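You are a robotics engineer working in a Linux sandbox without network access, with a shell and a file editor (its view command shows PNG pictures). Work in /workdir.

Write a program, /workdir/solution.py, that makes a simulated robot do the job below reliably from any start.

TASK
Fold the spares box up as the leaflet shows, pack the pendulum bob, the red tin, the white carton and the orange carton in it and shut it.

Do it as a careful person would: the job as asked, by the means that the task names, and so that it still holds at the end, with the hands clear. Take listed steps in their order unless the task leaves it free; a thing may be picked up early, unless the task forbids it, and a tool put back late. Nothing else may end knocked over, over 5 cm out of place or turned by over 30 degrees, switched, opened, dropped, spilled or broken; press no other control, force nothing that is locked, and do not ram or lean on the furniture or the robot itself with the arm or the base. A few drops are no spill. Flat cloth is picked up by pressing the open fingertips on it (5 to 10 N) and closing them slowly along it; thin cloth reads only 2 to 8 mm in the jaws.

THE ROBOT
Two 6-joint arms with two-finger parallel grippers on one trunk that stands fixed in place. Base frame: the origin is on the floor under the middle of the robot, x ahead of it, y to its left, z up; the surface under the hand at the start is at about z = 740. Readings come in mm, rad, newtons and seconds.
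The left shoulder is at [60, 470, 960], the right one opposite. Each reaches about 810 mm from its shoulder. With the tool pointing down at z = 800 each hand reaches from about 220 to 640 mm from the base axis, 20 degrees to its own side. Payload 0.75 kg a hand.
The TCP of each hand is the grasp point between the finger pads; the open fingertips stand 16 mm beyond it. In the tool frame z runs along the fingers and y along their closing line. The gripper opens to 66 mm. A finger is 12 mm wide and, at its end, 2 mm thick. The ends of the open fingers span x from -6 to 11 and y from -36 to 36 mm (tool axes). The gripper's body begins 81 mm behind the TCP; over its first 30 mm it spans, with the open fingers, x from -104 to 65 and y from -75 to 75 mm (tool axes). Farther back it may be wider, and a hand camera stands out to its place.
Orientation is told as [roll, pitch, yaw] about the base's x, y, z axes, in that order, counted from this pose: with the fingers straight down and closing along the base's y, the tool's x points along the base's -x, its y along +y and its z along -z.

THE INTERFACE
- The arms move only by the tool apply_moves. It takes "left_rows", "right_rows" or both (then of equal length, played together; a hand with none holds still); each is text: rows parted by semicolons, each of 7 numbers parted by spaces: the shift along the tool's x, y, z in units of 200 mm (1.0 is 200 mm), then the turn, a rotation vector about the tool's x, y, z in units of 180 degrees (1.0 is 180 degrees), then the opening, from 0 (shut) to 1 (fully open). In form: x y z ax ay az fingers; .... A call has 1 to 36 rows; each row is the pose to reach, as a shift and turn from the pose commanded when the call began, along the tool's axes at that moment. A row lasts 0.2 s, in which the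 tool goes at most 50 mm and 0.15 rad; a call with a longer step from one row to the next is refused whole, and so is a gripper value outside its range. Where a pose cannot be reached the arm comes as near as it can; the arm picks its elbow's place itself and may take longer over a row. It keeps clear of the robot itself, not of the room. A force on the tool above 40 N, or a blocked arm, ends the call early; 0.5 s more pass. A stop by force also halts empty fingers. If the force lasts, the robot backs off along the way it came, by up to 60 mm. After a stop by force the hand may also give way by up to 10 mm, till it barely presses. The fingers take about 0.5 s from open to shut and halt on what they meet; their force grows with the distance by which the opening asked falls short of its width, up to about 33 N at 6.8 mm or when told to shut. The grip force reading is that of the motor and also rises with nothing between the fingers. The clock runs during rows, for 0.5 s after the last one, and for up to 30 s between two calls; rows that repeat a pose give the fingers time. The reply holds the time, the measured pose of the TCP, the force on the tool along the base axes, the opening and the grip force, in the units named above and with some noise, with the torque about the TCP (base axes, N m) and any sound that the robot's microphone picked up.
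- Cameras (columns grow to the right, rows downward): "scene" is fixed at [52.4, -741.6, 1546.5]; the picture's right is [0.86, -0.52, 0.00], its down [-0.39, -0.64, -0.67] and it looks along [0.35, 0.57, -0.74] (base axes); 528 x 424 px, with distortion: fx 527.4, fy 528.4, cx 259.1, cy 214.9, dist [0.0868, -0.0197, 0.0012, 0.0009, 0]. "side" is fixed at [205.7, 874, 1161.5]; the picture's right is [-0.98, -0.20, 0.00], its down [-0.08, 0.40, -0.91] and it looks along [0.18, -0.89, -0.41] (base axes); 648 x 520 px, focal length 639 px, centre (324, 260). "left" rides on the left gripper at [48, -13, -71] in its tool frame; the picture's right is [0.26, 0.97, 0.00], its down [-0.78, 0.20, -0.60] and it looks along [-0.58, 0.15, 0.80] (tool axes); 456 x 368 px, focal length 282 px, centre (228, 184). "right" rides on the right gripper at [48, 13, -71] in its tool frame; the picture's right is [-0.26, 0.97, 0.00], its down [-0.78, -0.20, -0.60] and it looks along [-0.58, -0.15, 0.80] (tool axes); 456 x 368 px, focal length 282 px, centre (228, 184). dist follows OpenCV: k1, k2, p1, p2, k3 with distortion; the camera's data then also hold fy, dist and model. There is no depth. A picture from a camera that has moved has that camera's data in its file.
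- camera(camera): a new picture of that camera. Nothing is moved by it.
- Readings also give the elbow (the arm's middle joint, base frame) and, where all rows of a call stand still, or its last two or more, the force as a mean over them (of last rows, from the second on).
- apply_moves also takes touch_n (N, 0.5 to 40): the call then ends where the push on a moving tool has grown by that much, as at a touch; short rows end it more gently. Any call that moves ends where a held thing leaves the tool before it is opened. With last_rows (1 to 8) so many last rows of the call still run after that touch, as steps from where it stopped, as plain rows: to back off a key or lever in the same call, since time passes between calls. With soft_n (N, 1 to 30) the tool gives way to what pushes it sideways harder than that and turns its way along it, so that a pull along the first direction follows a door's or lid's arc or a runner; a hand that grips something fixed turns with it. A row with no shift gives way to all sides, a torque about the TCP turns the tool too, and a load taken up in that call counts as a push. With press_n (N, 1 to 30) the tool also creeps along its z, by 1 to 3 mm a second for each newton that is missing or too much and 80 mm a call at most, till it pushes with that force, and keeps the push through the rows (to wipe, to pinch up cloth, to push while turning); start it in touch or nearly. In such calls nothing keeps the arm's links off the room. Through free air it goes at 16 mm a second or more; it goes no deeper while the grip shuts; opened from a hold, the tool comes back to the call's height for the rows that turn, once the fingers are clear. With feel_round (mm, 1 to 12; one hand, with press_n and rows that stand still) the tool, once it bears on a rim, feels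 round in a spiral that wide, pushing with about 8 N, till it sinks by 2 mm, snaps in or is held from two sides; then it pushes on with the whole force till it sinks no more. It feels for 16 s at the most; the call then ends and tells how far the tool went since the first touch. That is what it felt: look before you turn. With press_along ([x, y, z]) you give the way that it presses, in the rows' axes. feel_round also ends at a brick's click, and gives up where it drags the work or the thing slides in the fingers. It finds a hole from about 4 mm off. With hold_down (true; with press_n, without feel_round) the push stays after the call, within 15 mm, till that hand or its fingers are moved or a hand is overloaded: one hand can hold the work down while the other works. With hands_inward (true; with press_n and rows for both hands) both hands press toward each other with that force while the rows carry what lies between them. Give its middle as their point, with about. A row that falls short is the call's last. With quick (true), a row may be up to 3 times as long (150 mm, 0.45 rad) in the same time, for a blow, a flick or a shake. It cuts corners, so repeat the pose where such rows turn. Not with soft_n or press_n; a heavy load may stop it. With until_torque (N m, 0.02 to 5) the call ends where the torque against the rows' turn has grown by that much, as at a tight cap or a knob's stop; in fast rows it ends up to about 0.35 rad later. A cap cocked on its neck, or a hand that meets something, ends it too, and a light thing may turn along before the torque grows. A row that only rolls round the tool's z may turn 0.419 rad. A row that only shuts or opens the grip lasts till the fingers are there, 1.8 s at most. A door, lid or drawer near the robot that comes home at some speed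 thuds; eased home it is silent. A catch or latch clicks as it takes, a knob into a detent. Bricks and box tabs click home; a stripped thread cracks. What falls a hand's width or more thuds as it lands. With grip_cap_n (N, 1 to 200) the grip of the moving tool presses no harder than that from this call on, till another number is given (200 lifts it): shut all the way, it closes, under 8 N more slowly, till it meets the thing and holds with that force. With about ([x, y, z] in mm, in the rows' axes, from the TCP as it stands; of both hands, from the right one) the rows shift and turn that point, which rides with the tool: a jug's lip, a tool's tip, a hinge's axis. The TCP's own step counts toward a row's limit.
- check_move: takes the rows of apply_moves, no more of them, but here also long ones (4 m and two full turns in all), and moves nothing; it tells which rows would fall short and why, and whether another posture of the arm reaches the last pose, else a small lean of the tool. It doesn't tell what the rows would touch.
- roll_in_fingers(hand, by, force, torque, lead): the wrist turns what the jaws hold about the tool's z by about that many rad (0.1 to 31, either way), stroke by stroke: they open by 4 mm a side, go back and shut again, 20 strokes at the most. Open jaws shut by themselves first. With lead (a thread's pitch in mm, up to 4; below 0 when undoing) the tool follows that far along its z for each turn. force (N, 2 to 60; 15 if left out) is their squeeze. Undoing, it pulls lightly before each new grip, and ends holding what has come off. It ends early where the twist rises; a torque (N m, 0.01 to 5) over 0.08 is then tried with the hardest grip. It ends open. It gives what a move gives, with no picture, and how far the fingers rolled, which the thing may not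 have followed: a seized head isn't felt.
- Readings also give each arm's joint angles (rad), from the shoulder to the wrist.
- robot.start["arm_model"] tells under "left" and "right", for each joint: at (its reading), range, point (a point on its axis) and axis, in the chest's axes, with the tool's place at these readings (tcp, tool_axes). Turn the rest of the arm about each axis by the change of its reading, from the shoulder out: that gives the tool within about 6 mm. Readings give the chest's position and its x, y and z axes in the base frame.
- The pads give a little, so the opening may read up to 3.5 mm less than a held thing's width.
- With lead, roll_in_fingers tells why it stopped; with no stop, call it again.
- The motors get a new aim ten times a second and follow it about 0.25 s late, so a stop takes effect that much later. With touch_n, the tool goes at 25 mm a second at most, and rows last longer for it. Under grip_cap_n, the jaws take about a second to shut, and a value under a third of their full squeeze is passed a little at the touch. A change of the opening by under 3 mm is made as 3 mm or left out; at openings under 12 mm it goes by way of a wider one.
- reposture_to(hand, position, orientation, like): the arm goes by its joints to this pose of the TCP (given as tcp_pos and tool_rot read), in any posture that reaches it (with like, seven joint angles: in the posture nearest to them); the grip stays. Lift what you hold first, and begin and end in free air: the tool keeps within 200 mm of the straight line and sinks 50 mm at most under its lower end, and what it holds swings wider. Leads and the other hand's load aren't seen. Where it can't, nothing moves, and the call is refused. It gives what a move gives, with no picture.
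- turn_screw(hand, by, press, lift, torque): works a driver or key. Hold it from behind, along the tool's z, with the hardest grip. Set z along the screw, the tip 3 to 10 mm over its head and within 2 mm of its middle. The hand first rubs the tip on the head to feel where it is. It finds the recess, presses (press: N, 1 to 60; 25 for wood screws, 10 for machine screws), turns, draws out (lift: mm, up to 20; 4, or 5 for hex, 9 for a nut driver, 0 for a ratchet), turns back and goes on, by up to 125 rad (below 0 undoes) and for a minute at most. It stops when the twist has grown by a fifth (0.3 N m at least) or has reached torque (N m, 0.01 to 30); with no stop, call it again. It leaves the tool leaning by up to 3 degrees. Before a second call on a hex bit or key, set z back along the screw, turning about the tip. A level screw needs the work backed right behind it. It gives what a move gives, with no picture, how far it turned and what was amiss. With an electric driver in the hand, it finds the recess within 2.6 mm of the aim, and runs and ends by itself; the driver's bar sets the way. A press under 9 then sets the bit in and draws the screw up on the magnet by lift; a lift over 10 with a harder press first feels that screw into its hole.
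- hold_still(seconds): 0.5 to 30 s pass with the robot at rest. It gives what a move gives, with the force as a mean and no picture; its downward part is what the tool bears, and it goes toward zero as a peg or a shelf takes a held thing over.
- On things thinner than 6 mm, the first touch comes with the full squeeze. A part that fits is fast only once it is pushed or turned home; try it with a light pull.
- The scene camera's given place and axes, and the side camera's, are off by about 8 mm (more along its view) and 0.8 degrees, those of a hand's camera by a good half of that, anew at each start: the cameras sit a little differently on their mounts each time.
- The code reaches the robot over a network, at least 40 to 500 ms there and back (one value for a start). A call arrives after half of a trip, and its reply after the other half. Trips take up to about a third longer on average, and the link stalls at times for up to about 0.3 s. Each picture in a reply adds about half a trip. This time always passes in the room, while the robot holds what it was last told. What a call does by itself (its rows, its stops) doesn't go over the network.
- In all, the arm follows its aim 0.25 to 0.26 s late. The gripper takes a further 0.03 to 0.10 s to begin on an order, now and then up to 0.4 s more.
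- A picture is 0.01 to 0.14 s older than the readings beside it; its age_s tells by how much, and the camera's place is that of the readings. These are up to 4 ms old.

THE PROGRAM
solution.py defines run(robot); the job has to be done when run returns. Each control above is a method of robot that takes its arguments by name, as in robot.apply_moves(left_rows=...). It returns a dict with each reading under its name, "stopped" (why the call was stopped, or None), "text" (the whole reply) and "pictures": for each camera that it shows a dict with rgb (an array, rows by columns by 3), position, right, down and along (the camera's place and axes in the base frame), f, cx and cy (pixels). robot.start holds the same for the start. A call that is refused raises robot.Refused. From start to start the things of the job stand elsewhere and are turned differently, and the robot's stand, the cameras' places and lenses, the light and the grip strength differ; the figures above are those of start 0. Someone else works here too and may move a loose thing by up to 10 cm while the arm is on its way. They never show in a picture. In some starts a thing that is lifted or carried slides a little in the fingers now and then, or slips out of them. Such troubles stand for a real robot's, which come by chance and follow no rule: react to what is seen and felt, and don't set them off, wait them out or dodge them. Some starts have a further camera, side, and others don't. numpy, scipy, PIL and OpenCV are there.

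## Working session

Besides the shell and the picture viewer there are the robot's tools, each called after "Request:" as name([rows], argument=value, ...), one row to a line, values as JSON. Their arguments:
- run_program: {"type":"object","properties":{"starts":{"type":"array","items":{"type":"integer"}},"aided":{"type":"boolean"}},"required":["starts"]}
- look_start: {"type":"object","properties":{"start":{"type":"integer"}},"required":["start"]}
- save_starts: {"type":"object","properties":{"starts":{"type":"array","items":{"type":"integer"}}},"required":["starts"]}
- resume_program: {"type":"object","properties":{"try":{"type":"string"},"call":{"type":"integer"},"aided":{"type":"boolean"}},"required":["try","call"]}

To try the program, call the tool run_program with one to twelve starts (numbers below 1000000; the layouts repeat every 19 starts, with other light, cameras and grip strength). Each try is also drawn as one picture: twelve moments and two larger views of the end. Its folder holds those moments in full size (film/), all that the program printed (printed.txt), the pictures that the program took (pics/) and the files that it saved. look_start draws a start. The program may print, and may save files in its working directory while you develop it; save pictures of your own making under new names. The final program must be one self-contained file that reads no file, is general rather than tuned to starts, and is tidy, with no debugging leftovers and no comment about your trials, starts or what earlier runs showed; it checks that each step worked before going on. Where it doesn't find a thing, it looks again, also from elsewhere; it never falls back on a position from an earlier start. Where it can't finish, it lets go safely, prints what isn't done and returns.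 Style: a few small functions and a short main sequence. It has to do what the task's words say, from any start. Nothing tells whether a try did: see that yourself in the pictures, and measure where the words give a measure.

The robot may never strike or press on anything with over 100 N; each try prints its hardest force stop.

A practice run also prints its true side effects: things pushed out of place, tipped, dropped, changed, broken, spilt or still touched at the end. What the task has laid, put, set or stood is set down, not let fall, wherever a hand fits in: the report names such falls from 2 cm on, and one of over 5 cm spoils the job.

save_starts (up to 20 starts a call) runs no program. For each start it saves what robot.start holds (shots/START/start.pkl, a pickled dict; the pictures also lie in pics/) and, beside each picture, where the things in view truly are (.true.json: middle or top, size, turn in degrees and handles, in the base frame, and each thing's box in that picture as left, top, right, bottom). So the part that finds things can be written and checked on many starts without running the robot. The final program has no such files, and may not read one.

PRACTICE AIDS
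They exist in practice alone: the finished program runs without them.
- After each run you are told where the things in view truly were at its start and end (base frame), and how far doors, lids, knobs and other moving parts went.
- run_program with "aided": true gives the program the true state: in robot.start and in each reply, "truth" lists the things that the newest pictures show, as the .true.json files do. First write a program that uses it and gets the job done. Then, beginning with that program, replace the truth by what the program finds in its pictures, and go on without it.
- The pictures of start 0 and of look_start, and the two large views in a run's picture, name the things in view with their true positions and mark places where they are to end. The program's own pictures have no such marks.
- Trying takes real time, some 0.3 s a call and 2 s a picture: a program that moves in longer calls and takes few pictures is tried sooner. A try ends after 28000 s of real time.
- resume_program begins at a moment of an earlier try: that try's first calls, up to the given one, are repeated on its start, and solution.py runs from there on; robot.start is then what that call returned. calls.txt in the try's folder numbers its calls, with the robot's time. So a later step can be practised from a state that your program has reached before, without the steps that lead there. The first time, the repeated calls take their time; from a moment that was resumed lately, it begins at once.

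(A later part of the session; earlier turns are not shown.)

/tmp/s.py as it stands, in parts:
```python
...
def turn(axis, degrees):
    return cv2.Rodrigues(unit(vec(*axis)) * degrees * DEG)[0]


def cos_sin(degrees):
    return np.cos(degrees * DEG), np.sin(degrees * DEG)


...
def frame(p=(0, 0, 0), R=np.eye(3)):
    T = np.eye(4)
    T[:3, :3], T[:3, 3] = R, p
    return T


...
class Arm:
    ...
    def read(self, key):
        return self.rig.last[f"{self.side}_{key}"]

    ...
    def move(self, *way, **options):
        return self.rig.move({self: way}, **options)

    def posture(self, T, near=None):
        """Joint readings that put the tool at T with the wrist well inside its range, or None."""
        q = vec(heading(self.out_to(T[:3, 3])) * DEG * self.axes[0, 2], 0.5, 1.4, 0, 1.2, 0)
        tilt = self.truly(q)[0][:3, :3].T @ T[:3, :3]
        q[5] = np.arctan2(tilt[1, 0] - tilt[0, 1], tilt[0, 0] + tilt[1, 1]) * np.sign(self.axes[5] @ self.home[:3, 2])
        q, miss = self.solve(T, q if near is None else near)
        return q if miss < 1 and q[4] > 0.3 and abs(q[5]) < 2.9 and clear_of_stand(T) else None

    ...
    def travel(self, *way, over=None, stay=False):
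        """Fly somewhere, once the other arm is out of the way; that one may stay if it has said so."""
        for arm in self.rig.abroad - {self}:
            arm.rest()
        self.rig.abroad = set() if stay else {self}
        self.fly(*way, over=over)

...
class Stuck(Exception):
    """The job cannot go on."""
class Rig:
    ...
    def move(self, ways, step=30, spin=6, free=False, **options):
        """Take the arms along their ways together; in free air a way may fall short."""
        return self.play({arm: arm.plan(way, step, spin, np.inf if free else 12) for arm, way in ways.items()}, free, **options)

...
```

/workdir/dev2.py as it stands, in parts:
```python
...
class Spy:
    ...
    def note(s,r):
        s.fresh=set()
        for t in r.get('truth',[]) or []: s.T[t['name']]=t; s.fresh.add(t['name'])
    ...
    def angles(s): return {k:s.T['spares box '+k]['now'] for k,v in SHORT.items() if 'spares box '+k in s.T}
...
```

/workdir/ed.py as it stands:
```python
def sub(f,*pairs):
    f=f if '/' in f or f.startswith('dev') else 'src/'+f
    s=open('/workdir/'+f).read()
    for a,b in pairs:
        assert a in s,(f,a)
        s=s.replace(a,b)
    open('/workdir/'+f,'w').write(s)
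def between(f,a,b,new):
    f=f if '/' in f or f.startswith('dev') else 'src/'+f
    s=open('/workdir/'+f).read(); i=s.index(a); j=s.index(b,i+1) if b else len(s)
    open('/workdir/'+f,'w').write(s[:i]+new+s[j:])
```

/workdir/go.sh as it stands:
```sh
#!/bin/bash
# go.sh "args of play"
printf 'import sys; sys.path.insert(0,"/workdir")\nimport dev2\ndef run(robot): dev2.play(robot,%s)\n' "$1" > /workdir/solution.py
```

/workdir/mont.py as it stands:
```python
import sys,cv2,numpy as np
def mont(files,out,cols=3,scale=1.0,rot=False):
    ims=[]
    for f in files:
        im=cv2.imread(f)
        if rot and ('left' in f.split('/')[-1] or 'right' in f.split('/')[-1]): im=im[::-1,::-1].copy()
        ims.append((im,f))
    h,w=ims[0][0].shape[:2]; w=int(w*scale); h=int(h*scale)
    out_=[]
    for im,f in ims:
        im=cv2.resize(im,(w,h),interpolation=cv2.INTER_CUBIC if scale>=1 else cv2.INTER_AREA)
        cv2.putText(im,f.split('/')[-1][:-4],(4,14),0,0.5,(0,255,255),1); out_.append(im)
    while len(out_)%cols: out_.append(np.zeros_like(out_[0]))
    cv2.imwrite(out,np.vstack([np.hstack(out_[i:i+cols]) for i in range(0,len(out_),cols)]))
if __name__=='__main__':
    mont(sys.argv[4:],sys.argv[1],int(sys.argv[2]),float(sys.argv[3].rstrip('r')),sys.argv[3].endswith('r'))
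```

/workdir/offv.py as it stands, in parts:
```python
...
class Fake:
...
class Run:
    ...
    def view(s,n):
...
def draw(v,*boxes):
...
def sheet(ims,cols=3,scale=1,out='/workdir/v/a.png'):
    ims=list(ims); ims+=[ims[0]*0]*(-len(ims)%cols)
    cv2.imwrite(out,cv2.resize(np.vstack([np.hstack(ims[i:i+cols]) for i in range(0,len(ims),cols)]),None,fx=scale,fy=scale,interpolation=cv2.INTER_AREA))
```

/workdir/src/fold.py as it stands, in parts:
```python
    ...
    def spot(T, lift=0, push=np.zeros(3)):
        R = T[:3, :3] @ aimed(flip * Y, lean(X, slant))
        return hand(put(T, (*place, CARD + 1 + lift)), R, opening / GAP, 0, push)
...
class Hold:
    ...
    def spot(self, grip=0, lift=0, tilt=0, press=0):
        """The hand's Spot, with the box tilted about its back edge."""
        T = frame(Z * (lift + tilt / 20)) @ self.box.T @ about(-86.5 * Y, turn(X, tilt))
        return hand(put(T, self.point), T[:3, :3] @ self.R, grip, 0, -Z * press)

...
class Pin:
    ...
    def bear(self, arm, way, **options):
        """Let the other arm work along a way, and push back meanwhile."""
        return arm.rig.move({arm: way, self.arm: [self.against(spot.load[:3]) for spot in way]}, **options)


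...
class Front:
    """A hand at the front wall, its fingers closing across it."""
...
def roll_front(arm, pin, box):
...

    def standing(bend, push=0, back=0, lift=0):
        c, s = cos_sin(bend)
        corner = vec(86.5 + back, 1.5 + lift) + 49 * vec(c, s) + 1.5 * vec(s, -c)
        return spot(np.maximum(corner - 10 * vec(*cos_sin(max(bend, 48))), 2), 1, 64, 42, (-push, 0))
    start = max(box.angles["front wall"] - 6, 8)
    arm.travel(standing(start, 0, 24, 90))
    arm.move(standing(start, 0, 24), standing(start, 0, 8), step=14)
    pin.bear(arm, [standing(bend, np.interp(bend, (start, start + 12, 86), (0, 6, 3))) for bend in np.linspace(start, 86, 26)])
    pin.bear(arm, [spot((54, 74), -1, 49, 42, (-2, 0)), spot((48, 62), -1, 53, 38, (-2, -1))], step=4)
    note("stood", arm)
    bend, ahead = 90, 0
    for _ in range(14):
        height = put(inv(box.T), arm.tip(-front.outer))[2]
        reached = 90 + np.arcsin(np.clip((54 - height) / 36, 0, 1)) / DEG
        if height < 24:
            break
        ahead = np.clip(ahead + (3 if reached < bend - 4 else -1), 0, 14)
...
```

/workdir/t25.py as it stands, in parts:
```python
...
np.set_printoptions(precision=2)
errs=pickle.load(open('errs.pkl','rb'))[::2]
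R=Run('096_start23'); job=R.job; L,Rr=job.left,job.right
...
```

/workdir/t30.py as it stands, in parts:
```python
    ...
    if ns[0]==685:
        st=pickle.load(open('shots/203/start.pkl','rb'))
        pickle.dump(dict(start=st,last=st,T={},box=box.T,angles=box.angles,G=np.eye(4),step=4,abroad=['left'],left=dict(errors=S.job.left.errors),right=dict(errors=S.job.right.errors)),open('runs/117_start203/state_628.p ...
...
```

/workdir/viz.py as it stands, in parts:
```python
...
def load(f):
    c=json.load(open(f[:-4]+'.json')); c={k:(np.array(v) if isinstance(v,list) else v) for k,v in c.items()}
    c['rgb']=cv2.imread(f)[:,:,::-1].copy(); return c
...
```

```bash
cd /workdir && for f in runs/{09[5-9],1[01]?}_start*/log.txt; do grep -m1 -A3 -B1 ' stood ' $f | grep -E 'stood|roll| see' | sed "s|^|${f:5:12} |" | cut -c1-175 | head -4; done | tail -64
```

```text
097_start20/ 498  roll [ 4.  90.8 28.5] [ 1.9 46.9 47.6] [-7  9  4] g 46.4 0.8 box 366 -26 -1 | F=84 T=80 I=24 RS=88 LS=88 RF=92 LF=89
097_start20/ 500  roll [ 3.4 89.9 31.8] [ 2.2 47.9 43.2] [-5  9  5] g 42.0 1.4 box 366 -26 -1 | F=84 T=85 I=27 RS=89 LS=89 RF=90 LF=89
097_start21/ 524 see [-1.9 -0.3  0.6] n469 m0.1% box 367 -19 -1 | F=13(+4) T=63(-23) I~14(+23) RS=82 LS=84 RF=76 LF=82(+3)
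097_start21/ 529  stood [ 8.2 86.8 35.8] [ 3.7 46.2 68. ] [-8 10  8] g 50.4 0.9 box 368 -19 -1 | F=90 T=54 I=17 RS=80 LS=82 RF=102 LF=96
097_start21/ 531  roll [ 6.7 91.3 27.6] [ 4.5 46.2 47.1] [-5  7  6] g 47.6 0.1 box 368 -19 -1 | F=87 T=80 I=25 RS=88 LS=88 RF=95 LF=91
097_start21/ 533  roll [ 4.5 90.6 31.7] [ 3.3 48.3 42.1] [-4  7  5] g 42.0 1.0 box 368 -19 -1 | F=86 T=86 I=27 RS=90 LS=89 RF=91 LF=89
097_start22/ 498 see [0.4 0.9 0.4] n523 m0.1% box 365 -23 -1 | F=13 T=62(+8) I~10(-6) RS=83 LS=85 RF=76 LF=81
097_start22/ 503  stood [ 6.3 87.1 35.3] [ 1.6 46.2 67.7] [-8 11  8] g 50.8 1.7 box 366 -23 -1 | F=89 T=58 I=17 RS=81 LS=83 RF=100 LF=95
097_start22/ 505  roll [ 3.6 91.3 28.2] [ 1.4 48.4 46.4] [-3  5  4] g 45.1 0.5 box 366 -23 -1 | F=86 T=84 I=24 RS=89 LS=88 RF=91 LF=89
097_start22/ 507  roll [ 2.2 91.3 30.2] [ 1.  48.8 39.9] [-7 10  5] g 42.0 0.0 box 366 -23 -1 | F=86 T=92 I=25 RS=90 LS=90 RF=89 LF=89
097_start30/ 512 see [0.2 0.2 0.1] n424 m0.0% box 360 -25 -2 | F=12(+6) T=64(-29) I~10(+26) RS=83 LS=83 RF=76 LF=85
097_start30/ 517  stood [ 7.4 91.8 39. ] [ 2.8 50.9 71.2] [-6  9  6] g 50.6 0.7 box 361 -25 -2 | F=83 T=60 I=16 RS=80 LS=82 RF=94 LF=89
097_start30/ 519  roll [ 4.5 93.6 31.7] [ 2.1 50.7 49.9] [-6  7  5] g 45.1 0.8 box 361 -25 -2 | F=82 T=82 I=24 RS=88 LS=88 RF=92 LF=89
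097_start30/ 521  roll [ 3.3 93.6 31. ] [ 1.4 51.5 44.6] [-5  6  5] g 42.7 1.3 box 361 -25 -2 | F=82 T=87 I=26 RS=90 LS=90 RF=90 LF=89
097_start35/ 457 see [-0.8  0.7 -0.3] n505 m0.0% box 369 -29 -1 | F=13 T=64(+5) I~9(-4) RS=84 LS=83 RF=78 LF=82
097_start35/ 462  stood [ 5.4 89.1 34.7] [ 0.7 47.  67.5] [-6  8  7] g 52.0 1.2 box 369 -29 -1 | F=88 T=60 I=17 RS=82 LS=83 RF=97 LF=94
097_start35/ 464  roll [ 3.7 93.5 27.6] [ 1.5 49.6 46.3] [-6  8  5] g 46.2 0.7 box 369 -29 -1 | F=85 T=88 I=21 RS=89 LS=89 RF=90 LF=89
097_start35/ 466  roll [ 1.4 90.9 30.9] [ 0.3 49.8 40.1] [-7  9  5] g 40.5 0.9 box 369 -29 -1 | F=86 T=91 I=26 RS=90 LS=90 RF=89 LF=89
097_start37/ 551 see [-1.3  0.8 -0.9] n438 m0.1% box 369 -26 0 | F=13(+5) T=66(-26) I~10(+24) RS=81 LS=84 RF=79 LF=79
097_start37/ 556  stood [ 5.6 88.6 32.6] [ 0.8 46.8 65.6] [-6 10  7] g 51.9 1.3 box 369 -26 -1 | F=89 T=60 I=16 RS=82 LS=82 RF=102 LF=99
097_start37/ 558  roll [ 2.3 92.5 24. ] [-0.4 48.6 42.6] [-6  9  5] g 46.1 0.1 box 369 -26 -1 | F=86 T=90 I=22 RS=90 LS=89 RF=92 LF=89
097_start37/ 560  roll [-0.4 89.6 27.6] [-1.2 50.4 32.8] [-7 10  6] g 38.0 0.6 box 369 -26 -1 | F=88 T=96 I=29 RS=90 LS=90 RF=90 LF=90
098_start42/ 496 see [0.1 1.1 0.6] n557 m0.0% box 363 -32 -2 | F=13 T=62(+10) I~11(-7) RS=83 LS=84 RF=77 LF=78
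098_start42/ 501  stood [ 6.9 88.2 36. ] [ 2.4 47.  68. ] [-7 10  7] g 50.8 1.5 box 364 -32 -2 | F=89 T=55 I=18 RS=81 LS=82 RF=99 LF=96
098_start42/ 503  roll [ 3.8 93.3 28.9] [ 1.4 48.  48.2] [-6  9  5] g 47.7 0.5 box 364 -32 -2 | F=85 T=81 I=26 RS=88 LS=88 RF=91 LF=89
098_start42/ 505  roll [ 2.2 91.  30.2] [ 0.8 49.  41.5] [-7 10  4] g 41.9 0.7 box 364 -32 -2 | F=86 T=88 I=27 RS=89 LS=89 RF=89 LF=89
098_start44/ 544 see [-0.5  0.8  0.3] n504 m0.1% box 364 -30 -1 | F=13(-3) T=63(+8) I~13(-3) RS=83 LS=84 RF=77 LF=83(+4)
098_start44/ 549  stood [ 6.9 89.5 34.7] [ 2.2 47.3 67.6] [-6 10  6] g 52.1 1.3 box 365 -30 -1 | F=86 T=60 I=18 RS=81 LS=83 RF=96 LF=91
098_start44/ 551  roll [ 4.1 92.4 27.8] [ 1.6 48.3 46.6] [-5  8  5] g 46.4 1.5 box 365 -30 -1 | F=84 T=82 I=26 RS=89 LS=88 RF=91 LF=89
098_start44/ 553  roll [ 1.9 90.7 30.4] [ 0.7 49.3 40. ] [-7  9  6] g 40.9 0.6 box 365 -30 -1 | F=84 T=88 I=28 RS=90 LS=90 RF=89 LF=89
098_start45/ 505 see [1.2 1.6 0.3] n551 m0.0% box 369 -31 -1 | F=12(-3) T=56(+14) I~20(-12) RS=82 LS=83 RF=76 LF=79
098_start45/ 510  stood [ 8.4 86.6 36.3] [ 3.8 45.1 69.4] [-7  9  6] g 51.8 1.1 box 369 -32 -1 | F=90 T=50 I=22 RS=80 LS=81 RF=100 LF=98
098_start45/ 512  roll [ 6.4 92.4 28.5] [ 4.  48.4 47.5] [-5  8  5] g 46.4 0.0 box 369 -32 -1 | F=85 T=77 I=32 RS=87 LS=87 RF=90 LF=89
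098_start45/ 514  roll [ 4.1 90.5 31.2] [ 3.  49.4 42.1] [-5  7  4] g 40.9 0.9 box 369 -32 -1 | F=86 T=82 I=33 RS=88 LS=88 RF=89 LF=89
098_start50/ 523 see [ 0.7  1.  -0.6] n499 m0.0% box 365 -27 -2 | F=13 T=64(+4) I~10(-3) RS=84 LS=82 RF=77 LF=83(+3)
098_start50/ 528  stood [ 8.  88.9 35.8] [ 3.3 47.4 68.6] [-5  9  6] g 51.5 0.7 box 366 -28 -3 | F=88 T=56 I=15 RS=81 LS=82 RF=98 LF=96
098_start50/ 530  roll [ 4.6 91.6 29.9] [ 2.2 48.1 48.8] [-4  8  5] g 45.9 0.9 box 366 -28 -3 | F=84 T=83 I=22 RS=88 LS=88 RF=90 LF=89
098_start50/ 532  roll [ 3.5 91.6 31. ] [ 1.9 48.6 43.7] [-4  7  4] g 43.2 0.7 box 366 -28 -3 | F=85 T=88 I=23 RS=89 LS=89 RF=90 LF=89
098_start51/ 554 see [-2.   1.4 -0.2] n588 m0.0% box 374 -28 0 | F=13(-4) T=62(+11) I~14(-7) RS=82 LS=84 RF=76 LF=84(+3)
098_start51/ 559  stood [ 7.2 86.4 36.4] [ 2.2 44.7 69.1] [-7 10  6] g 51.6 0.4 box 375 -29 -1 | F=89 T=56 I=16 RS=81 LS=83 RF=101 LF=95
098_start51/ 561  roll [ 3.9 90.7 28.9] [ 1.4 47.2 47.5] [-5  9  5] g 45.8 0.3 box 375 -29 -1 | F=85 T=82 I=25 RS=89 LS=88 RF=92 LF=89
098_start51/ 563  roll [ 2.1 90.3 30.3] [ 0.5 47.3 41.4] [-5 10  4] g 42.9 0.4 box 375 -29 -1 | F=86 T=89 I=26 RS=89 LS=89 RF=89 LF=89
098_start52/ 503 see [-0.9 -0.  -0.5] n544 m0.0% box 375 -20 0 | F=13(-3) T=62(+9) I~12(-6) RS=81 LS=84 RF=76 LF=83(+3)
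098_start52/ 508  stood [ 8.7 85.8 36.2] [ 3.9 43.9 69.4] [-7 10  6] g 52.0 1.3 box 375 -21 0 | F=89 T=57 I=14 RS=80 LS=82 RF=102 LF=96
098_start52/ 510  roll [ 7.2 90.7 30.1] [ 5.  46.6 49.2] [-5  6  5] g 46.5 0.9 box 375 -21 0 | F=84 T=82 I=21 RS=88 LS=88 RF=95 LF=89
098_start52/ 512  roll [ 6.6 91.  28.1] [ 4.9 47.7 41.2] [-6  9  4] g 43.7 0.5 box 375 -21 0 | F=85 T=90 I=23 RS=90 LS=90 RF=91 LF=89
098_start53/ 579 see [ 0.6  1.7 -0.5] n490 m0.0% box 370 -33 -2 | F=12 T=61(+8) I~16(-7) RS=83 LS=84 RF=75 LF=82
098_start53/ 584  stood [ 7.8 88.5 34.9] [ 2.9 47.1 68.1] [-8 10  6] g 51.7 1.4 box 371 -33 -2 | F=86 T=56 I=23 RS=81 LS=82 RF=96 LF=91
098_start53/ 586  roll [ 4.3 91.5 28.2] [ 2.1 47.9 47.2] [-4  6  5] g 46.0 1.1 box 371 -33 -2 | F=84 T=74 I=35 RS=87 LS=87 RF=91 LF=89
098_start53/ 588  roll [ 2.9 91.7 30.7] [ 1.6 48.7 41.9] [-5  8  4] g 42.9 0.6 box 370 -33 -2 | F=85 T=81 I=36 RS=88 LS=88 RF=89 LF=89
098_start56/ 507 see [-0.9  1.8 -0.3] n561 m0.0% box 367 -29 1 | F=13 T=63(+8) I~11(-6) RS=82 LS=84 RF=77 LF=83
098_start56/ 512  stood [ 6.2 87.3 36. ] [ 1.5 45.3 69.2] [-7 11  9] g 52.2 1.9 box 369 -29 0 | F=90 T=58 I=17 RS=81 LS=83 RF=103 LF=96
098_start56/ 514  roll [ 4.6 92.3 28.8] [ 2.  48.2 47.5] [-4  8  5] g 46.4 1.3 box 369 -29 0 | F=86 T=87 I=23 RS=90 LS=89 RF=92 LF=89
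098_start56/ 516  roll [ 2.1 90.6 30.2] [ 0.7 49.  40.9] [-6 11  5] g 41.4 1.2 box 369 -29 0 | F=86 T=92 I=25 RS=90 LS=90 RF=89 LF=89
109_start199 504 see [-2.9  1.   0.1] n426 m0.0% box 372 -19 -2 | F=37(-19) T=20(+42) I~14 RS=83 LS=84
109_start199 509  stood [ 1.8 76.6 46.1] [-3.7 33.8 81.2] [-11  11  19] g 54.0 10.9 box 373 -20 -3 | F=102 T=11 I=11 RS=72 LS=72
111_start199 502 see [-2.4  0.2  0.5] n498 m0.0% box 377 -30 -4 | F=13 T=64(+6) I~11(-3) RS=83 LS=83
111_start199 507  stood [ 4.8 87.3 34.9] [ 0.2 45.7 67.4] [-8  9  8] g 51.4 1.3 box 377 -31 -4 | F=90 T=56 I=16 RS=81 LS=82
115_start197 486 see [-0.1 -0.3 -0.3] n574 m0.0% box 374 -33 -2 | F=13 T=63(+8) I~11(-6) RS=82 LS=83
115_start197 491  stood [ 8.5 87.8 35.6] [ 3.3 45.6 68.8] [-6 10  7] g 52.3 0.3 box 375 -33 -2 | F=92 T=53 I=15 RS=81 LS=82
119_start203 659 see [-6.1 -2.9 -1. ] n491 m0.0% box 377 -29 -3 | F=13 T=62(+10) I~13(-9) RS=80 LS=84 RF=75 LF=78
119_start203 664  stood [10.7 96.4 33.6] [ 5.4 51.5 68.7] [-14  18  17] g 55.6 18.5 box 385 -34 -6 | F=67 T=60 I=35 RS=79 LS=80 RF=87 LF=85
119_start203 666  roll [ 8.8 93.9 30.4] [ 5.7 48.2 50.1] [-7 10 13] g 48.3 13.9 box 385 -34 -6 | F=69 T=52 I=66 RS=88 LS=88 RF=88 LF=88
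119_start203 668  roll [ 9.2 93.7 31. ] [ 6.7 48.2 46.2] [-6  9 12] g 46.4 16.6 box 385 -34 -6 | F=70 T=47 I=75 RS=90 LS=90 RF=88 LF=88
```

```bash
cd /workdir && cp src/fold.py /tmp/fold_bak.py && python3 - <<'E'
import ed
ed.sub('fold.py',("""    pin.bear(arm, [standing(bend, np.interp(bend, (start, start + 12, 86), (0, 6, 3))) for bend in np.linspace(start, 86, 26)])
""","""    for part in np.array_split(np.linspace(start, 86, 26), 6):
        pin.bear(arm, [standing(bend, np.interp(bend, (start, start + 12, 86), (0, 6, 3))) for bend in part])
        note("stood %d pin %s" % (part[-1], (pin.arm.tip() - pin.at).round(1)), arm)
    raise Stuck("test")
"""))
E
./go.sh "until='roll',verbose=('stood','roll','low','squeeze','wiped','release','home'),resume=('117_start203',628),steps=['latch']*4+['roll'],pics=True"
```

```text
(no output)
```

Request:
resume_program(try="117_start203", call=628, aided=true)

```text
start 203: the program ran to its end; ended at 1437 s after 47 calls; force stops 0; side effects: wp front is still touched; picture: runs/120_start203/film.png
truly, at the start (base frame, mm): spares box middle [408.0, -295.0, 741.0], turned 168.0 degrees; pendulum bob middle [353.0, 120.0, 749.0], turned 5.0 degrees; spares box inside top [408.0, -296.0, 743.0], turned 168.0 degrees; red tin middle [379.0, 40.0, 749.0], turned 81.0 degrees; white carton middle [325.0, 394.0, 749.0], turned 11.0 degrees; orange carton middle [609.0, 70.0, 750.0], turned 153.0 degrees; spares box right front ear middle [323.0, -162.0, 741.0], turned to -0.0 degrees (shut 90.0, open 0.0); pendulum spider middle [452.0, 280.0, 765.0], turned -92.0 degrees; spares box right side middle [300.0, -272.0, 741.0], turned to 0.0 degrees (shut 90.0, open 0.0); spares box front wall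 middle [431.0, -186.0, 741.0], turned to -0.0 degrees (shut 90.0, open 0.0); spares box wall top middle [437.0, -159.0, 741.0], turned to -0.0 degrees (shut 90.0, open 0.0); spares box inner wall middle [443.0, -132.0, 741.0], turned to 0.0 degrees (shut 90.0, open 0.0); spares box right back ear middle [277.0, -380.0, 741.0], turned to 0.0 degrees (shut 90.0, open 0.0); spares box left front ear middle [540.0, -208.0, 741.0], turned to -0.0 degrees (shut 90.0, open 0.0); spares box back wall middle [385.0, -404.0, 741.0], turned to -0.0 degrees (shut 90.0, open 0.0); spares box left side middle [517.0, -318.0, 741.0], turned to 0.0 degrees (shut 90.0, open 0.0)
truly, at the end (base frame, mm): spares box middle [376.0, -57.0, 748.0], turned 176.0 degrees; pendulum bob middle [313.0, 277.0, 749.0], turned 16.0 degrees; spares box inside top [376.0, -59.0, 750.0], turned 176.0 degrees; red tin middle [308.0, 490.0, 749.0], turned 138.0 degrees; white carton middle [325.0, 394.0, 749.0], turned 11.0 degrees; orange carton middle [437.0, 392.0, 750.0], turned 179.0 degrees; spares box inner wall middle [383.0, 50.0, 818.0], turned to 12.7 degrees (shut 90.0, open 0.0); spares box wall top middle [384.0, 62.0, 793.0], turned to 56.2 degrees (shut 90.0, open 0.0); spares box front wall middle [383.0, 46.0, 772.0], turned to 43.3 degrees (shut 90.0, open 0.0); spares box right front ear middle [317.0, 35.0, 785.0], turned to 75.8 degrees (shut 90.0, open 0.0); spares box left front ear middle [444.0, 25.0, 783.0], turned to 78.8 degrees (shut 90.0, open 0.0); spares box right side middle [284.0, -52.0, 772.0], turned to 75.7 degrees (shut 90.0, open 0.0); spares box left side middle [466.0, -65.0, 773.0], turned to 80.1 degrees (shut 90.0, open 0.0); spares box right back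 ear middle [303.0, -144.0, 773.0], turned to 76.4 degrees (shut 90.0, open 0.0); spares box left back ear middle [434.0, -153.0, 772.0], turned to 75.7 degrees (shut 90.0, open 0.0); spares box back wall middle [368.0, -168.0, 742.0], turned to 1.7 degrees (shut 90.0, open 0.0)
truly, parts that move: spares box right front ear turns from 90 (shut) to 0 (open) degrees: -0 at the start, -0 to 96 on the way, 75.8 at the end; spares box right side turns from 90 (shut) to 0 (open) degrees: 0 at the start, 0 to 92 on the way, 75.7 at the end; spares box front wall turns from 90 (shut) to 0 (open) degrees: -0 at the start, -0 to 82.4 on the way, 43.3 at the end; spares box wall top turns from 90 (shut) to 0 (open) degrees: -0 at the start, -0 to 62.3 on the way, 56.2 at the end; spares box inner wall turns from 90 (shut) to 0 (open) degrees: 0 at the start, 0 to 12.7 on the way, 12.7 at the end; spares box right back ear turns from 90 (shut) to 0 (open) degrees: 0 at the start, 0 to 76.5 on the way, 76.4 at the end; spares box left front ear turns from 90 (shut) to 0 (open) degrees: -0 at the start, -0 to 90.1 on the way, 78.8 at the end; spares box back wall turns from 90 (shut) to 0 (open) degrees: -0 at the start, -0.3 to 1.7 on the way, 1.7 at the end
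```

```bash
cd /workdir && d=$(ls -d runs/* | tail -1); cat $d/log.txt | cut -c1-200; python3 mont.py v/a.png 3 1r $(ls $d/pics/*left.png | tail -6)
```

```text
632 see [-5.1 -2.7 -1.3] n480 m0.1% box 377 -29 -3 | F=13(-3) T=62(+10) I=13(-8) RS=79 LS=80 RF=76 LF=78
639 see [-5.9 -3.9 -1.2] n457 m0.0% box 378 -28 -3 | F=13 T=62(+10) I~13(-9) RS=79 LS=80 RF=76 LF=78
643  trued [106.7  47.1  34.9] [105.6  45.9  34.9] [ 21 -17  -5] g 0.0 25.8 box 378 -28 -3 | F=5 T=62 I=13 RS=79 LS=91 RF=76 LF=78
649 see [-5.6 -3.7 -1.1] n471 m0.0% box 378 -28 -3 | F=13(-3) T=62(+10) I~13(-9) RS=79 LS=84 RF=76 LF=78
653  trued [-98.9  43.4  31. ] [-100.3   42.6   31. ] [-13  17   3] g 0.0 25.5 box 378 -28 -3 | T=62 I=13 RS=92 LS=84 RF=75 LF=78
659 see [-5.  -3.2 -1.2] n492 m0.0% box 378 -28 -3 | F=13(-3) T=62(+11) I~13(-8) RS=80 LS=84 RF=75 LF=78
663  stood 20 pin [ 5.2 -2.1 -0.1] [ -3.4 118.2   9.8] [-9.8 70.3 53. ] [ 0  1 -9] g 63.2 0.4 box 378 -28 -3 | F=28 T=62 I=13 RS=80 LS=84 RF=75 LF=78
665  stood 36 pin [ 5.2 -1.8  0. ] [ -5.4 113.2  20.1] [-11.9  65.3  63.3] [  1   0 -11] g 63.2 0.3 box 378 -28 -3 | F=40 T=62 I=13 RS=80 LS=83 RF=75 LF=78
667  stood 48 pin [ 4.6 -2.3 -0.4] [ -5.5 109.5  25.2] [-11.7  61.4  68.2] [  1   1 -13] g 63.2 1.1 box 378 -28 -3 | F=50 T=62 I=13 RS=78 LS=82 RF=77 LF=80
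669  stood 61 pin [ 5.  -2.  -0.3] [ -5.2 104.3  29.4] [-11.2  56.   72.7] [  0   2 -11] g 63.5 1.9 box 378 -27 -3 | F=61 T=62 I=13 RS=76 LS=80 RF=80 LF=83
671  stood 73 pin [ 5.  -2.3 -0.4] [ -5.  100.3  31.4] [-10.6  51.4  74.1] [-4  7 -4] g 63.5 1.9 box 378 -27 -3 | F=68 T=62 I=13 RS=76 LS=80 RF=83 LF=84
673  stood 86 pin [ 5.  -2.3 -0.4] [-1.7 93.2 37.2] [-7.4 44.5 80.3] [-10  10   2] g 63.7 2.7 box 378 -27 -3 | F=82 T=57 I=13 RS=76 LS=80 RF=96 LF=90
STUCK in roll 675 test
```

View /workdir/v/a.png

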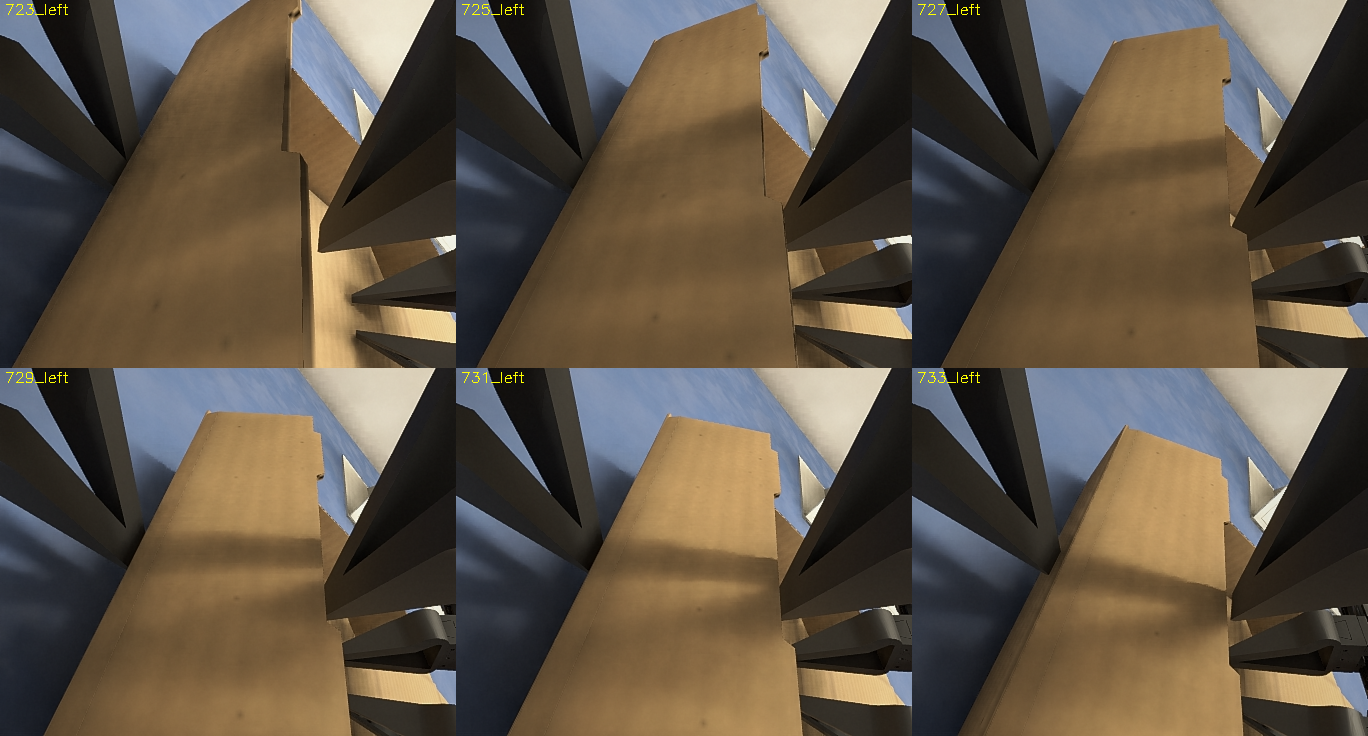

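```bash
cd /workdir && cp /tmp/fold_bak.py src/fold.py && for f in runs/{09[5-9],1[01]?}_start*/log.txt; do echo -n "${f:5:12}: "; grep -E ' (stood|roll|low) ' $f | sed -E 's/.* (stood|roll|low) .* g [0-9.]+ ([0-9.]+) .*/\2/' | tr '\n' ' ' | cut -c1-120; echo; done | grep -E ': [0-9]'
cat > t31.py <<'E'
from offv import *
job=Job(Fake(pickle.load(open('shots/203/start.pkl','rb')))); errs=pickle.load(open('errs.pkl','rb'))
print(type(errs),len(errs))
arm=job.left
for slant in (42,48,52,56,60,65):
    r=[]
    for e in (errs.values() if isinstance(errs,dict) else errs):
        arm.errors=e[0] if isinstance(e,(list,tuple)) else e['left']
        for dx,dy,yaw in ((0,0,-3),(14,-14,3),(-14,14,-9),(14,14,-9),(-14,-14,3)):
            box=Box(frame((368+dx,-22+dy,TABLE),turn(Z,yaw))); f=Front(arm,box,(88,85),1,36,28,8)
            s=f.spot((90,40),1,60,slant,8); q=arm.posture(s.T); r.append(np.nan if q is None else q[4])
    print(slant,np.isnan(r).mean(),np.nanmin(r).round(2),put(s.T,HULL)[:,2].min()-TABLE,put(s.T,HULL)[4:,2].min()-TABLE)
E
python3 t31.py
```

```text
095_start10/: 0.9 1.0 0.6 0.9 1.8 0.5 0.5 
096_start19/: 1.2 0.3 1.0 0.1 1.1 2.5 2.6 1.1 
096_start22/: 0.1 0.7 0.6 1.2 0.2 1.0 1.1 0.3 1.2 1.5 0.5 0.1 0.3 0.8 0.2 0.3 0.7 0.7 0.8 3.1 1.7 0.5 0.9 1.2 0.4 0.6 1.0 0.7 0.8 0.9 
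096_start23/: 0.5 0.9 0.0 2.1 0.0 3.1 3.0 3.6 1.0 
096_start24/: 1.1 0.8 1.3 0.5 0.8 1.3 1.0 
096_start25/: 0.6 0.9 0.3 2.0 1.1 2.2 1.2 1.2 0.2 1.3 0.3 0.4 1.4 2.5 1.1 0.2 1.0 0.8 0.6 0.9 0.6 0.6 0.5 0.3 0.3 1.1 0.3 2.3 0.1 1.0 
097_start20/: 0.0 0.8 1.4 0.3 2.5 3.9 0.9 0.7 
097_start21/: 0.9 0.1 1.0 0.3 0.4 3.5 1.0 0.8 
097_start22/: 1.7 0.5 0.0 2.3 1.2 2.0 1.3 0.6 
097_start30/: 0.7 0.8 1.3 1.0 0.5 1.3 0.9 1.4 3.9 2.6 
097_start35/: 1.2 0.7 0.9 2.2 0.5 2.3 0.8 0.6 
097_start37/: 1.3 0.1 0.6 2.1 2.8 1.9 
098_start42/: 1.5 0.5 0.7 0.1 0.7 2.4 0.9 1.5 
098_start44/: 1.3 1.5 0.6 1.4 0.6 0.4 3.8 3.6 2.6 
098_start45/: 1.1 0.0 0.9 0.3 0.8 1.0 2.1 3.1 1.1 
098_start50/: 0.7 0.9 0.7 1.1 0.7 2.5 0.8 0.8 
098_start51/: 0.4 0.3 0.4 2.5 1.5 2.9 4.0 1.7 1.8 
098_start52/: 1.3 0.9 0.5 1.6 4.1 1.9 1.5 0.8 
098_start53/: 1.4 1.1 0.6 0.3 1.1 1.0 2.9 1.1 
098_start56/: 1.9 1.3 1.2 0.3 1.5 0.3 3.5 23.2 6.3 
102_start197: 1.2 == roll done at call 520, 1128 s, real 672 s cpu 49 
102_start199: 1.1 == roll done at call 519, 1238 s, real 722 s cpu 58 
109_start199: 10.9 2.6 == roll done at call 538, 1268 s, real 123 s cpu 4 
111_start199: 1.3 1.7 == roll done at call 575, 1353 s, real 164 s cpu 11 
115_start197: 0.3 1.0 0.0 0.1 0.1 == roll done at call 579, 1218 s, real 164 s cpu 10 
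116_start197: 1.1 == roll done at call 518, 1118 s, real 107 s cpu 5 
119_start203: 18.5 13.9 16.6 15.9 20.6 28.4 27.1 30.1 28.2 31.9 29.5 27.1 28.9 7.8 == roll done at call 703, 1469 s, real 84 s cpu 4 
<class 'list'> 12
42 0.0 0.3 35.28667052514254 72.65491433271302
48 0.0 0.41 34.846907018186926 62.68694150838678
52 0.0 0.5 34.58033124218139 55.869284833921256
56 0.0 0.59 34.336565949581995 48.95241399224835
60 0.0 0.68 34.11679874039112 41.970027282827346
65 0.0 0.8 33.20175270911784 33.20175270911784
```

```bash
cd /workdir && python3 - <<'E'
import ed
ed.between('fold.py',"    def standing(bend, push=0, back=0, lift=0):","    bend, ahead = 90, 0",'''    def standing(bend, push=0, back=0, lift=0, width=64):
        c, s = cos_sin(bend)
        corner = vec(86.5 + back, 1.5 + lift) + 49 * vec(c, s) + 1.5 * vec(s, -c)
        slant = np.interp(bend, (30, 80), (42, 54))
        return spot(np.maximum(corner - 10 * vec(*cos_sin(max(bend, 48))), 2), 1, width, slant, (-push, 0))
    start = max(box.angles["front wall"] - 6, 8)
    arm.travel(standing(start, 0, 24, 90))
    arm.move(standing(start, 0, 24), standing(start, 0, 8), step=14)
    pin.bear(arm, [standing(bend, np.interp(bend, (start, start + 12, 86), (0, 6, 3))) for bend in np.linspace(start, 86, 26)])
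    note("stood 1", arm)
    pin.bear(arm, [standing(86, 3, width=54), spot((54, 74), -1, 49, 42, (-2, 0)), spot((48, 62), -1, 53, 38, (-2, -1))], step=4, spin=3)
    note("stood", arm)
    caught_by_edge = arm.read("grasp_force") > 8
    if caught_by_edge:
        return arm.move(*map(standing, (86, 86, 70, 55, 40)), standing(40, 0, 24), standing(40, 0, 24, 90), step=14, free=True)
''')
E
./go.sh "until='roll',verbose=('stood','roll','low','squeeze','wiped','release','home'),resume=('117_start203',628),steps=['latch']*4+['roll'],pics=True"
```

```text
(no output)
```

Request:
resume_program(try="117_start203", call=628, aided=true)

```text
start 203: the program ran to its end; ended at 1476 s after 71 calls; force stops 0; side effects: none; picture: runs/121_start203/film.png
truly, at the start (base frame, mm): spares box middle [408.0, -295.0, 741.0], turned 168.0 degrees; pendulum bob middle [353.0, 120.0, 749.0], turned 5.0 degrees; spares box inside top [408.0, -296.0, 743.0], turned 168.0 degrees; red tin middle [379.0, 40.0, 749.0], turned 81.0 degrees; white carton middle [325.0, 394.0, 749.0], turned 11.0 degrees; orange carton middle [609.0, 70.0, 750.0], turned 153.0 degrees; spares box right front ear middle [323.0, -162.0, 741.0], turned to -0.0 degrees (shut 90.0, open 0.0); pendulum spider middle [452.0, 280.0, 765.0], turned -92.0 degrees; spares box right side middle [300.0, -272.0, 741.0], turned to 0.0 degrees (shut 90.0, open 0.0); spares box front wall middle [431.0, -186.0, 741.0], turned to -0.0 degrees (shut 90.0, open 0.0); spares box wall top middle [437.0, -159.0, 741.0], turned to -0.0 degrees (shut 90.0, open 0.0); spares box inner wall middle [443.0, -132.0, 741.0], turned to 0.0 degrees (shut 90.0, open 0.0); spares box right back ear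 middle [277.0, -380.0, 741.0], turned to 0.0 degrees (shut 90.0, open 0.0); spares box left front ear middle [540.0, -208.0, 741.0], turned to -0.0 degrees (shut 90.0, open 0.0); spares box back wall middle [385.0, -404.0, 741.0], turned to -0.0 degrees (shut 90.0, open 0.0); spares box left side middle [517.0, -318.0, 741.0], turned to 0.0 degrees (shut 90.0, open 0.0)
truly, at the end (base frame, mm): spares box middle [377.0, -28.0, 742.0], turned 177.0 degrees; pendulum bob middle [313.0, 277.0, 749.0], turned 16.0 degrees; spares box inside top [377.0, -30.0, 743.0], turned 177.0 degrees; red tin middle [308.0, 490.0, 749.0], turned 138.0 degrees; white carton middle [325.0, 394.0, 749.0], turned 11.0 degrees; orange carton middle [437.0, 392.0, 750.0], turned 179.0 degrees; spares box wall top middle [382.0, 55.0, 791.0], turned to 89.5 degrees (shut 90.0, open 0.0); spares box right front ear middle [324.0, 58.0, 766.0], turned to 89.6 degrees (shut 90.0, open 0.0); spares box right side middle [291.0, -24.0, 766.0], turned to 89.2 degrees (shut 90.0, open 0.0); spares box inner wall middle [382.0, 51.0, 766.0], turned to 89.7 degrees (shut 90.0, open 0.0); spares box front wall middle [382.0, 58.0, 766.0], turned to 89.4 degrees (shut 90.0, open 0.0); yellow carton middle [310.0, -685.0, 750.0], turned -10.0 degrees; spares box left front ear middle [439.0, 52.0, 766.0], turned to 89.6 degrees (shut 90.0, open 0.0); spares box right back ear middle [312.0, -115.0, 766.0], turned to 76.4 degrees (shut 90.0, open 0.0); spares box left side middle [464.0, -33.0, 766.0], turned to 89.2 degrees (shut 90.0, open 0.0); green carton middle [450.0, -690.0, 749.0], turned 7.0 degrees
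truly, parts that move: spares box right front ear turns from 90 (shut) to 0 (open) degrees: -0 at the start, -0 to 106.2 on the way, 89.6 at the end; spares box right side turns from 90 (shut) to 0 (open) degrees: 0 at the start, 0 to 91.9 on the way, 89.2 at the end; spares box front wall turns from 90 (shut) to 0 (open) degrees: -0 at the start, -0 to 90.5 on the way, 89.4 at the end; spares box wall top turns from 90 (shut) to 0 (open) degrees: -0 at the start, -0 to 97.6 on the way, 89.5 at the end; spares box inner wall turns from 90 (shut) to 0 (open) degrees: 0 at the start, 0 to 107.7 on the way, 89.7 at the end; spares box right back ear turns from 90 (shut) to 0 (open) degrees: 0 at the start, 0 to 76.5 on the way, 76.4 at the end; spares box left front ear turns from 90 (shut) to 0 (open) degrees: -0 at the start, -0 to 99.6 on the way, 89.6 at the end; spares box back wall turns from 90 (shut) to 0 (open) degrees: -0 at the start, -0.3 to 0.1 on the way, -0 at the end
True
```

```bash
cd /workdir && d=$(ls -d runs/* | tail -1); cat $d/log.txt | cut -c1-200
```

```text
632 see [-5.3 -2.8 -1.2] n474 m0.1% box 377 -29 -3 | F=13(-3) T=62(+10) I=13(-8) RS=79 LS=80 RF=76 LF=78
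639 see [-4.8 -3.1 -1.3] n473 m0.0% box 377 -29 -3 | F=13 T=62(+10) I~13(-9) RS=79 LS=80 RF=76 LF=78
643  trued [106.6  48.3  33.8] [105.5  47.2  33.8] [ 21 -17  -5] g 0.0 25.8 box 377 -29 -3 | F=5 T=62 I=13 RS=79 LS=91 RF=76 LF=78
649 see [-4.5 -2.9 -1.2] n493 m0.1% box 377 -29 -3 | F=13 T=62(+10) I~13(-8) RS=79 LS=84 RF=76 LF=78
653  trued [-99.5  44.4  31.3] [-100.9   43.6   31.3] [-14  17   4] g 0.0 26.1 box 377 -29 -3 | T=62 I=13 RS=92 LS=84 RF=75 LF=78
659 see [-5.1 -2.7 -1.1] n482 m0.1% box 378 -29 -3 | F=13 T=62(+10) I~13(-9) RS=80 LS=84 RF=75 LF=78
663  stood 1 [-0.2 91.2 39.8] [-6.7 53.  92.1] [-11  11   4] g 63.5 0.7 box 378 -28 -3 | F=85 T=55 I=13 RS=76 LS=80 RF=100 LF=94
665  stood [ 5.4 88.1 32.3] [ 0.6 45.5 65.6] [-8  9  7] g 52.7 1.0 box 378 -28 -3 | F=90 T=56 I=20 RS=80 LS=82 RF=106 LF=100
667  roll [ 3.8 94.1 24.4] [ 1.7 49.7 43.3] [-8  8  5] g 46.7 0.6 box 378 -28 -3 | F=87 T=85 I=28 RS=89 LS=88 RF=91 LF=90
669  roll [ 1.6 91.3 28.9] [ 1.  51.3 35. ] [-8  9  4] g 38.9 1.1 box 378 -28 -3 | F=88 T=95 I=30 RS=90 LS=90 RF=90 LF=90
671  roll [ 0.2 89.3 29.1] [ 0.2 54.5 28.9] [-8 11  5] g 33.2 1.0 box 378 -28 -3 | F=88 T=97 I=38 RS=90 LS=90 RF=90 LF=90
!! 672 STOP row 2 (left hand): the held thing left the tool
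674  roll [ 2.5 88.7 24.1] [ 2.7 60.4 24.2] [ 2 -2  6] g 26.7 1.6 box 378 -28 -3 | F=89 T=98 I=51 RS=90 LS=90 RF=90 LF=90
676  roll [ 2.7 88.6 22.8] [ 2.8 66.8 22.8] [ 6 -7  4] g 20.2 5.6 box 378 -29 -3 | F=89 T=97 I=62 RS=90 LS=90 RF=90 LF=90
678  low [ 1.7 88.4  9.7] [ 1.7 61.4  9.9] [ 0 -1 11] g 25.4 2.7 box 378 -29 -3 | F=89 T=97 I=62 RS=90 LS=90 RF=90 LF=90
680  squeeze [ 2.3 87.  11.8] [ 2.3 77.3 11.9] [ 3 -8 -3] g 8.1 31.1 box 378 -29 -3 | F=90 T=72 I=108 RS=88 LS=88 RF=90 LF=90
!! 681 heard: click, click
682  wiped [ 1.2 88.7  9.6] [ 1.2 78.2  9.8] [ 4 -6 -4] g 8.9 6.8 box 377 -28 -3 | F=90 T=81 I=99 RS=89 LS=89 RF=90 LF=90
684  release [ 0.  99.3  9.6] [ 0.3 59.6  9.7] [-9 11  3] g 38.1 0.1 box 377 -28 -3 | F=90 T=81 I=98 RS=89 LS=89 RF=90 LF=90
691 see [-5.2 -3.7 -1.1] n497 m0.2% box 377 -28 -3 | F=90 T=81 I=98 RS=89 LS=89 RF=90(-7) LF=90(-6)
694  home [21.3 82.2 52.6] [-20.5  82.1  52.6] [-4  3 24] g 40.2 0.3 box 377 -28 -3 | F=90 T=89 I=90 RS=89 LS=89 RF=90 LF=90
699 see [-5.5 -4.5 -1.1] n546 m0.1% box 377 -28 -3 | F=89 T=90(-10) I=90(+8) RS=89 LS=89 RF=90(-6) LF=90(-6)
== roll done at call 699, 1476 s, real 91 s cpu 5
```

```bash
cd /workdir; cp src/fold.py /tmp/fold_bak.py && python3 - <<'E'
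import ed
ed.sub('fold.py',('caught_by_edge = arm.read("grasp_force") > 8','caught_by_edge = not hasattr(arm, "x"); arm.x = 1'))
E
./go.sh "until='roll',verbose=('stood','low','squeeze'),resume=('117_start203',628),steps=['latch']*4+['roll'],pics=True"
cat > t32.py <<'E'
from offv import *
ims=[]
for run,ns in (('097_start30',(688,690)),('098_start42',(738,740)),('099_start73',(590,592,595,598)),('099_start51',(660,662,665,667))):
    R=Run(run); got=[n for n in R.ns if n<=ns[-1]][-len(ns):]
    for n in got: v=R.view(n); ims.append(draw(v,v.box))
sheet(ims,4,0.85)
E
python3 t32.py
```

```text
(no output)
```

Request:
resume_program(try="117_start203", call=628, aided=true)

```text
start 203: the program ran to its end; ended at 1448 s after 42 calls; force stops 0; side effects: none; picture: runs/122_start203/film.png
truly, at the start (base frame, mm): spares box middle [408.0, -295.0, 741.0], turned 168.0 degrees; pendulum bob middle [353.0, 120.0, 749.0], turned 5.0 degrees; spares box inside top [408.0, -296.0, 743.0], turned 168.0 degrees; red tin middle [379.0, 40.0, 749.0], turned 81.0 degrees; white carton middle [325.0, 394.0, 749.0], turned 11.0 degrees; orange carton middle [609.0, 70.0, 750.0], turned 153.0 degrees; spares box right front ear middle [323.0, -162.0, 741.0], turned to -0.0 degrees (shut 90.0, open 0.0); pendulum spider middle [452.0, 280.0, 765.0], turned -92.0 degrees; spares box right side middle [300.0, -272.0, 741.0], turned to 0.0 degrees (shut 90.0, open 0.0); spares box front wall middle [431.0, -186.0, 741.0], turned to -0.0 degrees (shut 90.0, open 0.0); spares box wall top middle [437.0, -159.0, 741.0], turned to -0.0 degrees (shut 90.0, open 0.0); spares box inner wall middle [443.0, -132.0, 741.0], turned to 0.0 degrees (shut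 90.0, open 0.0); spares box right back ear middle [277.0, -380.0, 741.0], turned to 0.0 degrees (shut 90.0, open 0.0); spares box left front ear middle [540.0, -208.0, 741.0], turned to -0.0 degrees (shut 90.0, open 0.0); spares box back wall middle [385.0, -404.0, 741.0], turned to -0.0 degrees (shut 90.0, open 0.0); spares box left side middle [517.0, -318.0, 741.0], turned to 0.0 degrees (shut 90.0, open 0.0)
truly, at the end (base frame, mm): spares box middle [378.0, -28.0, 741.0], turned 177.0 degrees; pendulum bob middle [313.0, 277.0, 749.0], turned 16.0 degrees; spares box inside top [378.0, -30.0, 743.0], turned 177.0 degrees; red tin middle [308.0, 490.0, 749.0], turned 138.0 degrees; white carton middle [325.0, 394.0, 749.0], turned 11.0 degrees; orange carton middle [437.0, 392.0, 750.0], turned 179.0 degrees; spares box inner wall middle [385.0, 89.0, 800.0], turned to 16.1 degrees (shut 90.0, open 0.0); spares box right front ear middle [321.0, 66.0, 770.0], turned to 75.7 degrees (shut 90.0, open 0.0); spares box right side middle [288.0, -23.0, 766.0], turned to 80.3 degrees (shut 90.0, open 0.0); spares box wall top middle [385.0, 98.0, 774.0], turned to 57.6 degrees (shut 90.0, open 0.0); spares box front wall middle [384.0, 78.0, 756.0], turned to 36.1 degrees (shut 90.0, open 0.0); yellow carton middle [310.0, -685.0, 750.0], turned -10.0 degrees; spares box right back ear middle [309.0, -114.0, 770.0], turned to 76.4 degrees (shut 90.0, open 0.0); spares box left front ear middle [444.0, 57.0, 770.0], turned to 78.7 degrees (shut 90.0, open 0.0); spares box left side middle [468.0, -33.0, 766.0], turned to 82.5 degrees (shut 90.0, open 0.0); green carton middle [450.0, -690.0, 749.0], turned 7.0 degrees
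truly, parts that move: spares box right front ear turns from 90 (shut) to 0 (open) degrees: -0 at the start, -0 to 106.7 on the way, 75.7 at the end; spares box right side turns from 90 (shut) to 0 (open) degrees: 0 at the start, 0 to 92 on the way, 80.3 at the end; spares box front wall turns from 90 (shut) to 0 (open) degrees: -0 at the start, -0 to 91.1 on the way, 36.1 at the end; spares box wall top turns from 90 (shut) to 0 (open) degrees: -0 at the start, -0 to 62.3 on the way, 57.6 at the end; spares box inner wall turns from 90 (shut) to 0 (open) degrees: 0 at the start, 0 to 20.6 on the way, 16.1 at the end; spares box right back ear turns from 90 (shut) to 0 (open) degrees: 0 at the start, 0 to 76.5 on the way, 76.4 at the end; spares box left front ear turns from 90 (shut) to 0 (open) degrees: -0 at the start, -0 to 100.4 on the way, 78.7 at the end; spares box back wall turns from 90 (shut) to 0 (open) degrees: -0 at the start, -0.3 to 0.2 on the way, 0 at the end
False
```

```bash
cd /workdir && cp /tmp/fold_bak.py src/fold.py; d=$(ls -d runs/* | tail -1); cat $d/log.txt | cut -c1-200
```

```text
632 see [-5.1 -3.5 -1.1] n461 m0.0% box 377 -29 -3 | F=13(-3) T=62(+11) I=13(-8) RS=79 LS=80 RF=76 LF=78
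639 see [-4.5 -3.7 -1.2] n454 m0.1% box 378 -28 -3 | F=13(-3) T=62(+11) I~13(-8) RS=79 LS=80 RF=76 LF=78
648 see [-5.2 -4.  -1.2] n475 m0.0% box 378 -28 -3 | F=13(-3) T=62(+11) I~13(-9) RS=79 LS=84 RF=76 LF=78
657 see [-4.8 -3.9 -1.2] n479 m0.1% box 378 -28 -3 | F=13(-3) T=62(+11) I~13(-8) RS=80 LS=84 RF=75 LF=78
661  stood 1 [ 0.5 91.9 40.1] [-6.4 53.9 92.1] [-10   9   5] g 63.2 1.1 box 378 -28 -3 | F=86 T=55 I=13 RS=76 LS=80 RF=100 LF=94
663  stood [ 4.9 88.2 32.4] [ 0.3 46.6 65.2] [-9  9  8] g 51.6 2.5 box 378 -28 -3 | F=91 T=55 I=21 RS=80 LS=82 RF=107 LF=100
670 see [-6.3 -2.7 -1. ] n538 m0.1% box 378 -28 -3 | F=36 T=58(+4) I=16(+88) RS=80 LS=82 RF=76 LF=79(+3)
== roll done at call 670, 1448 s, real 62 s cpu 3
```

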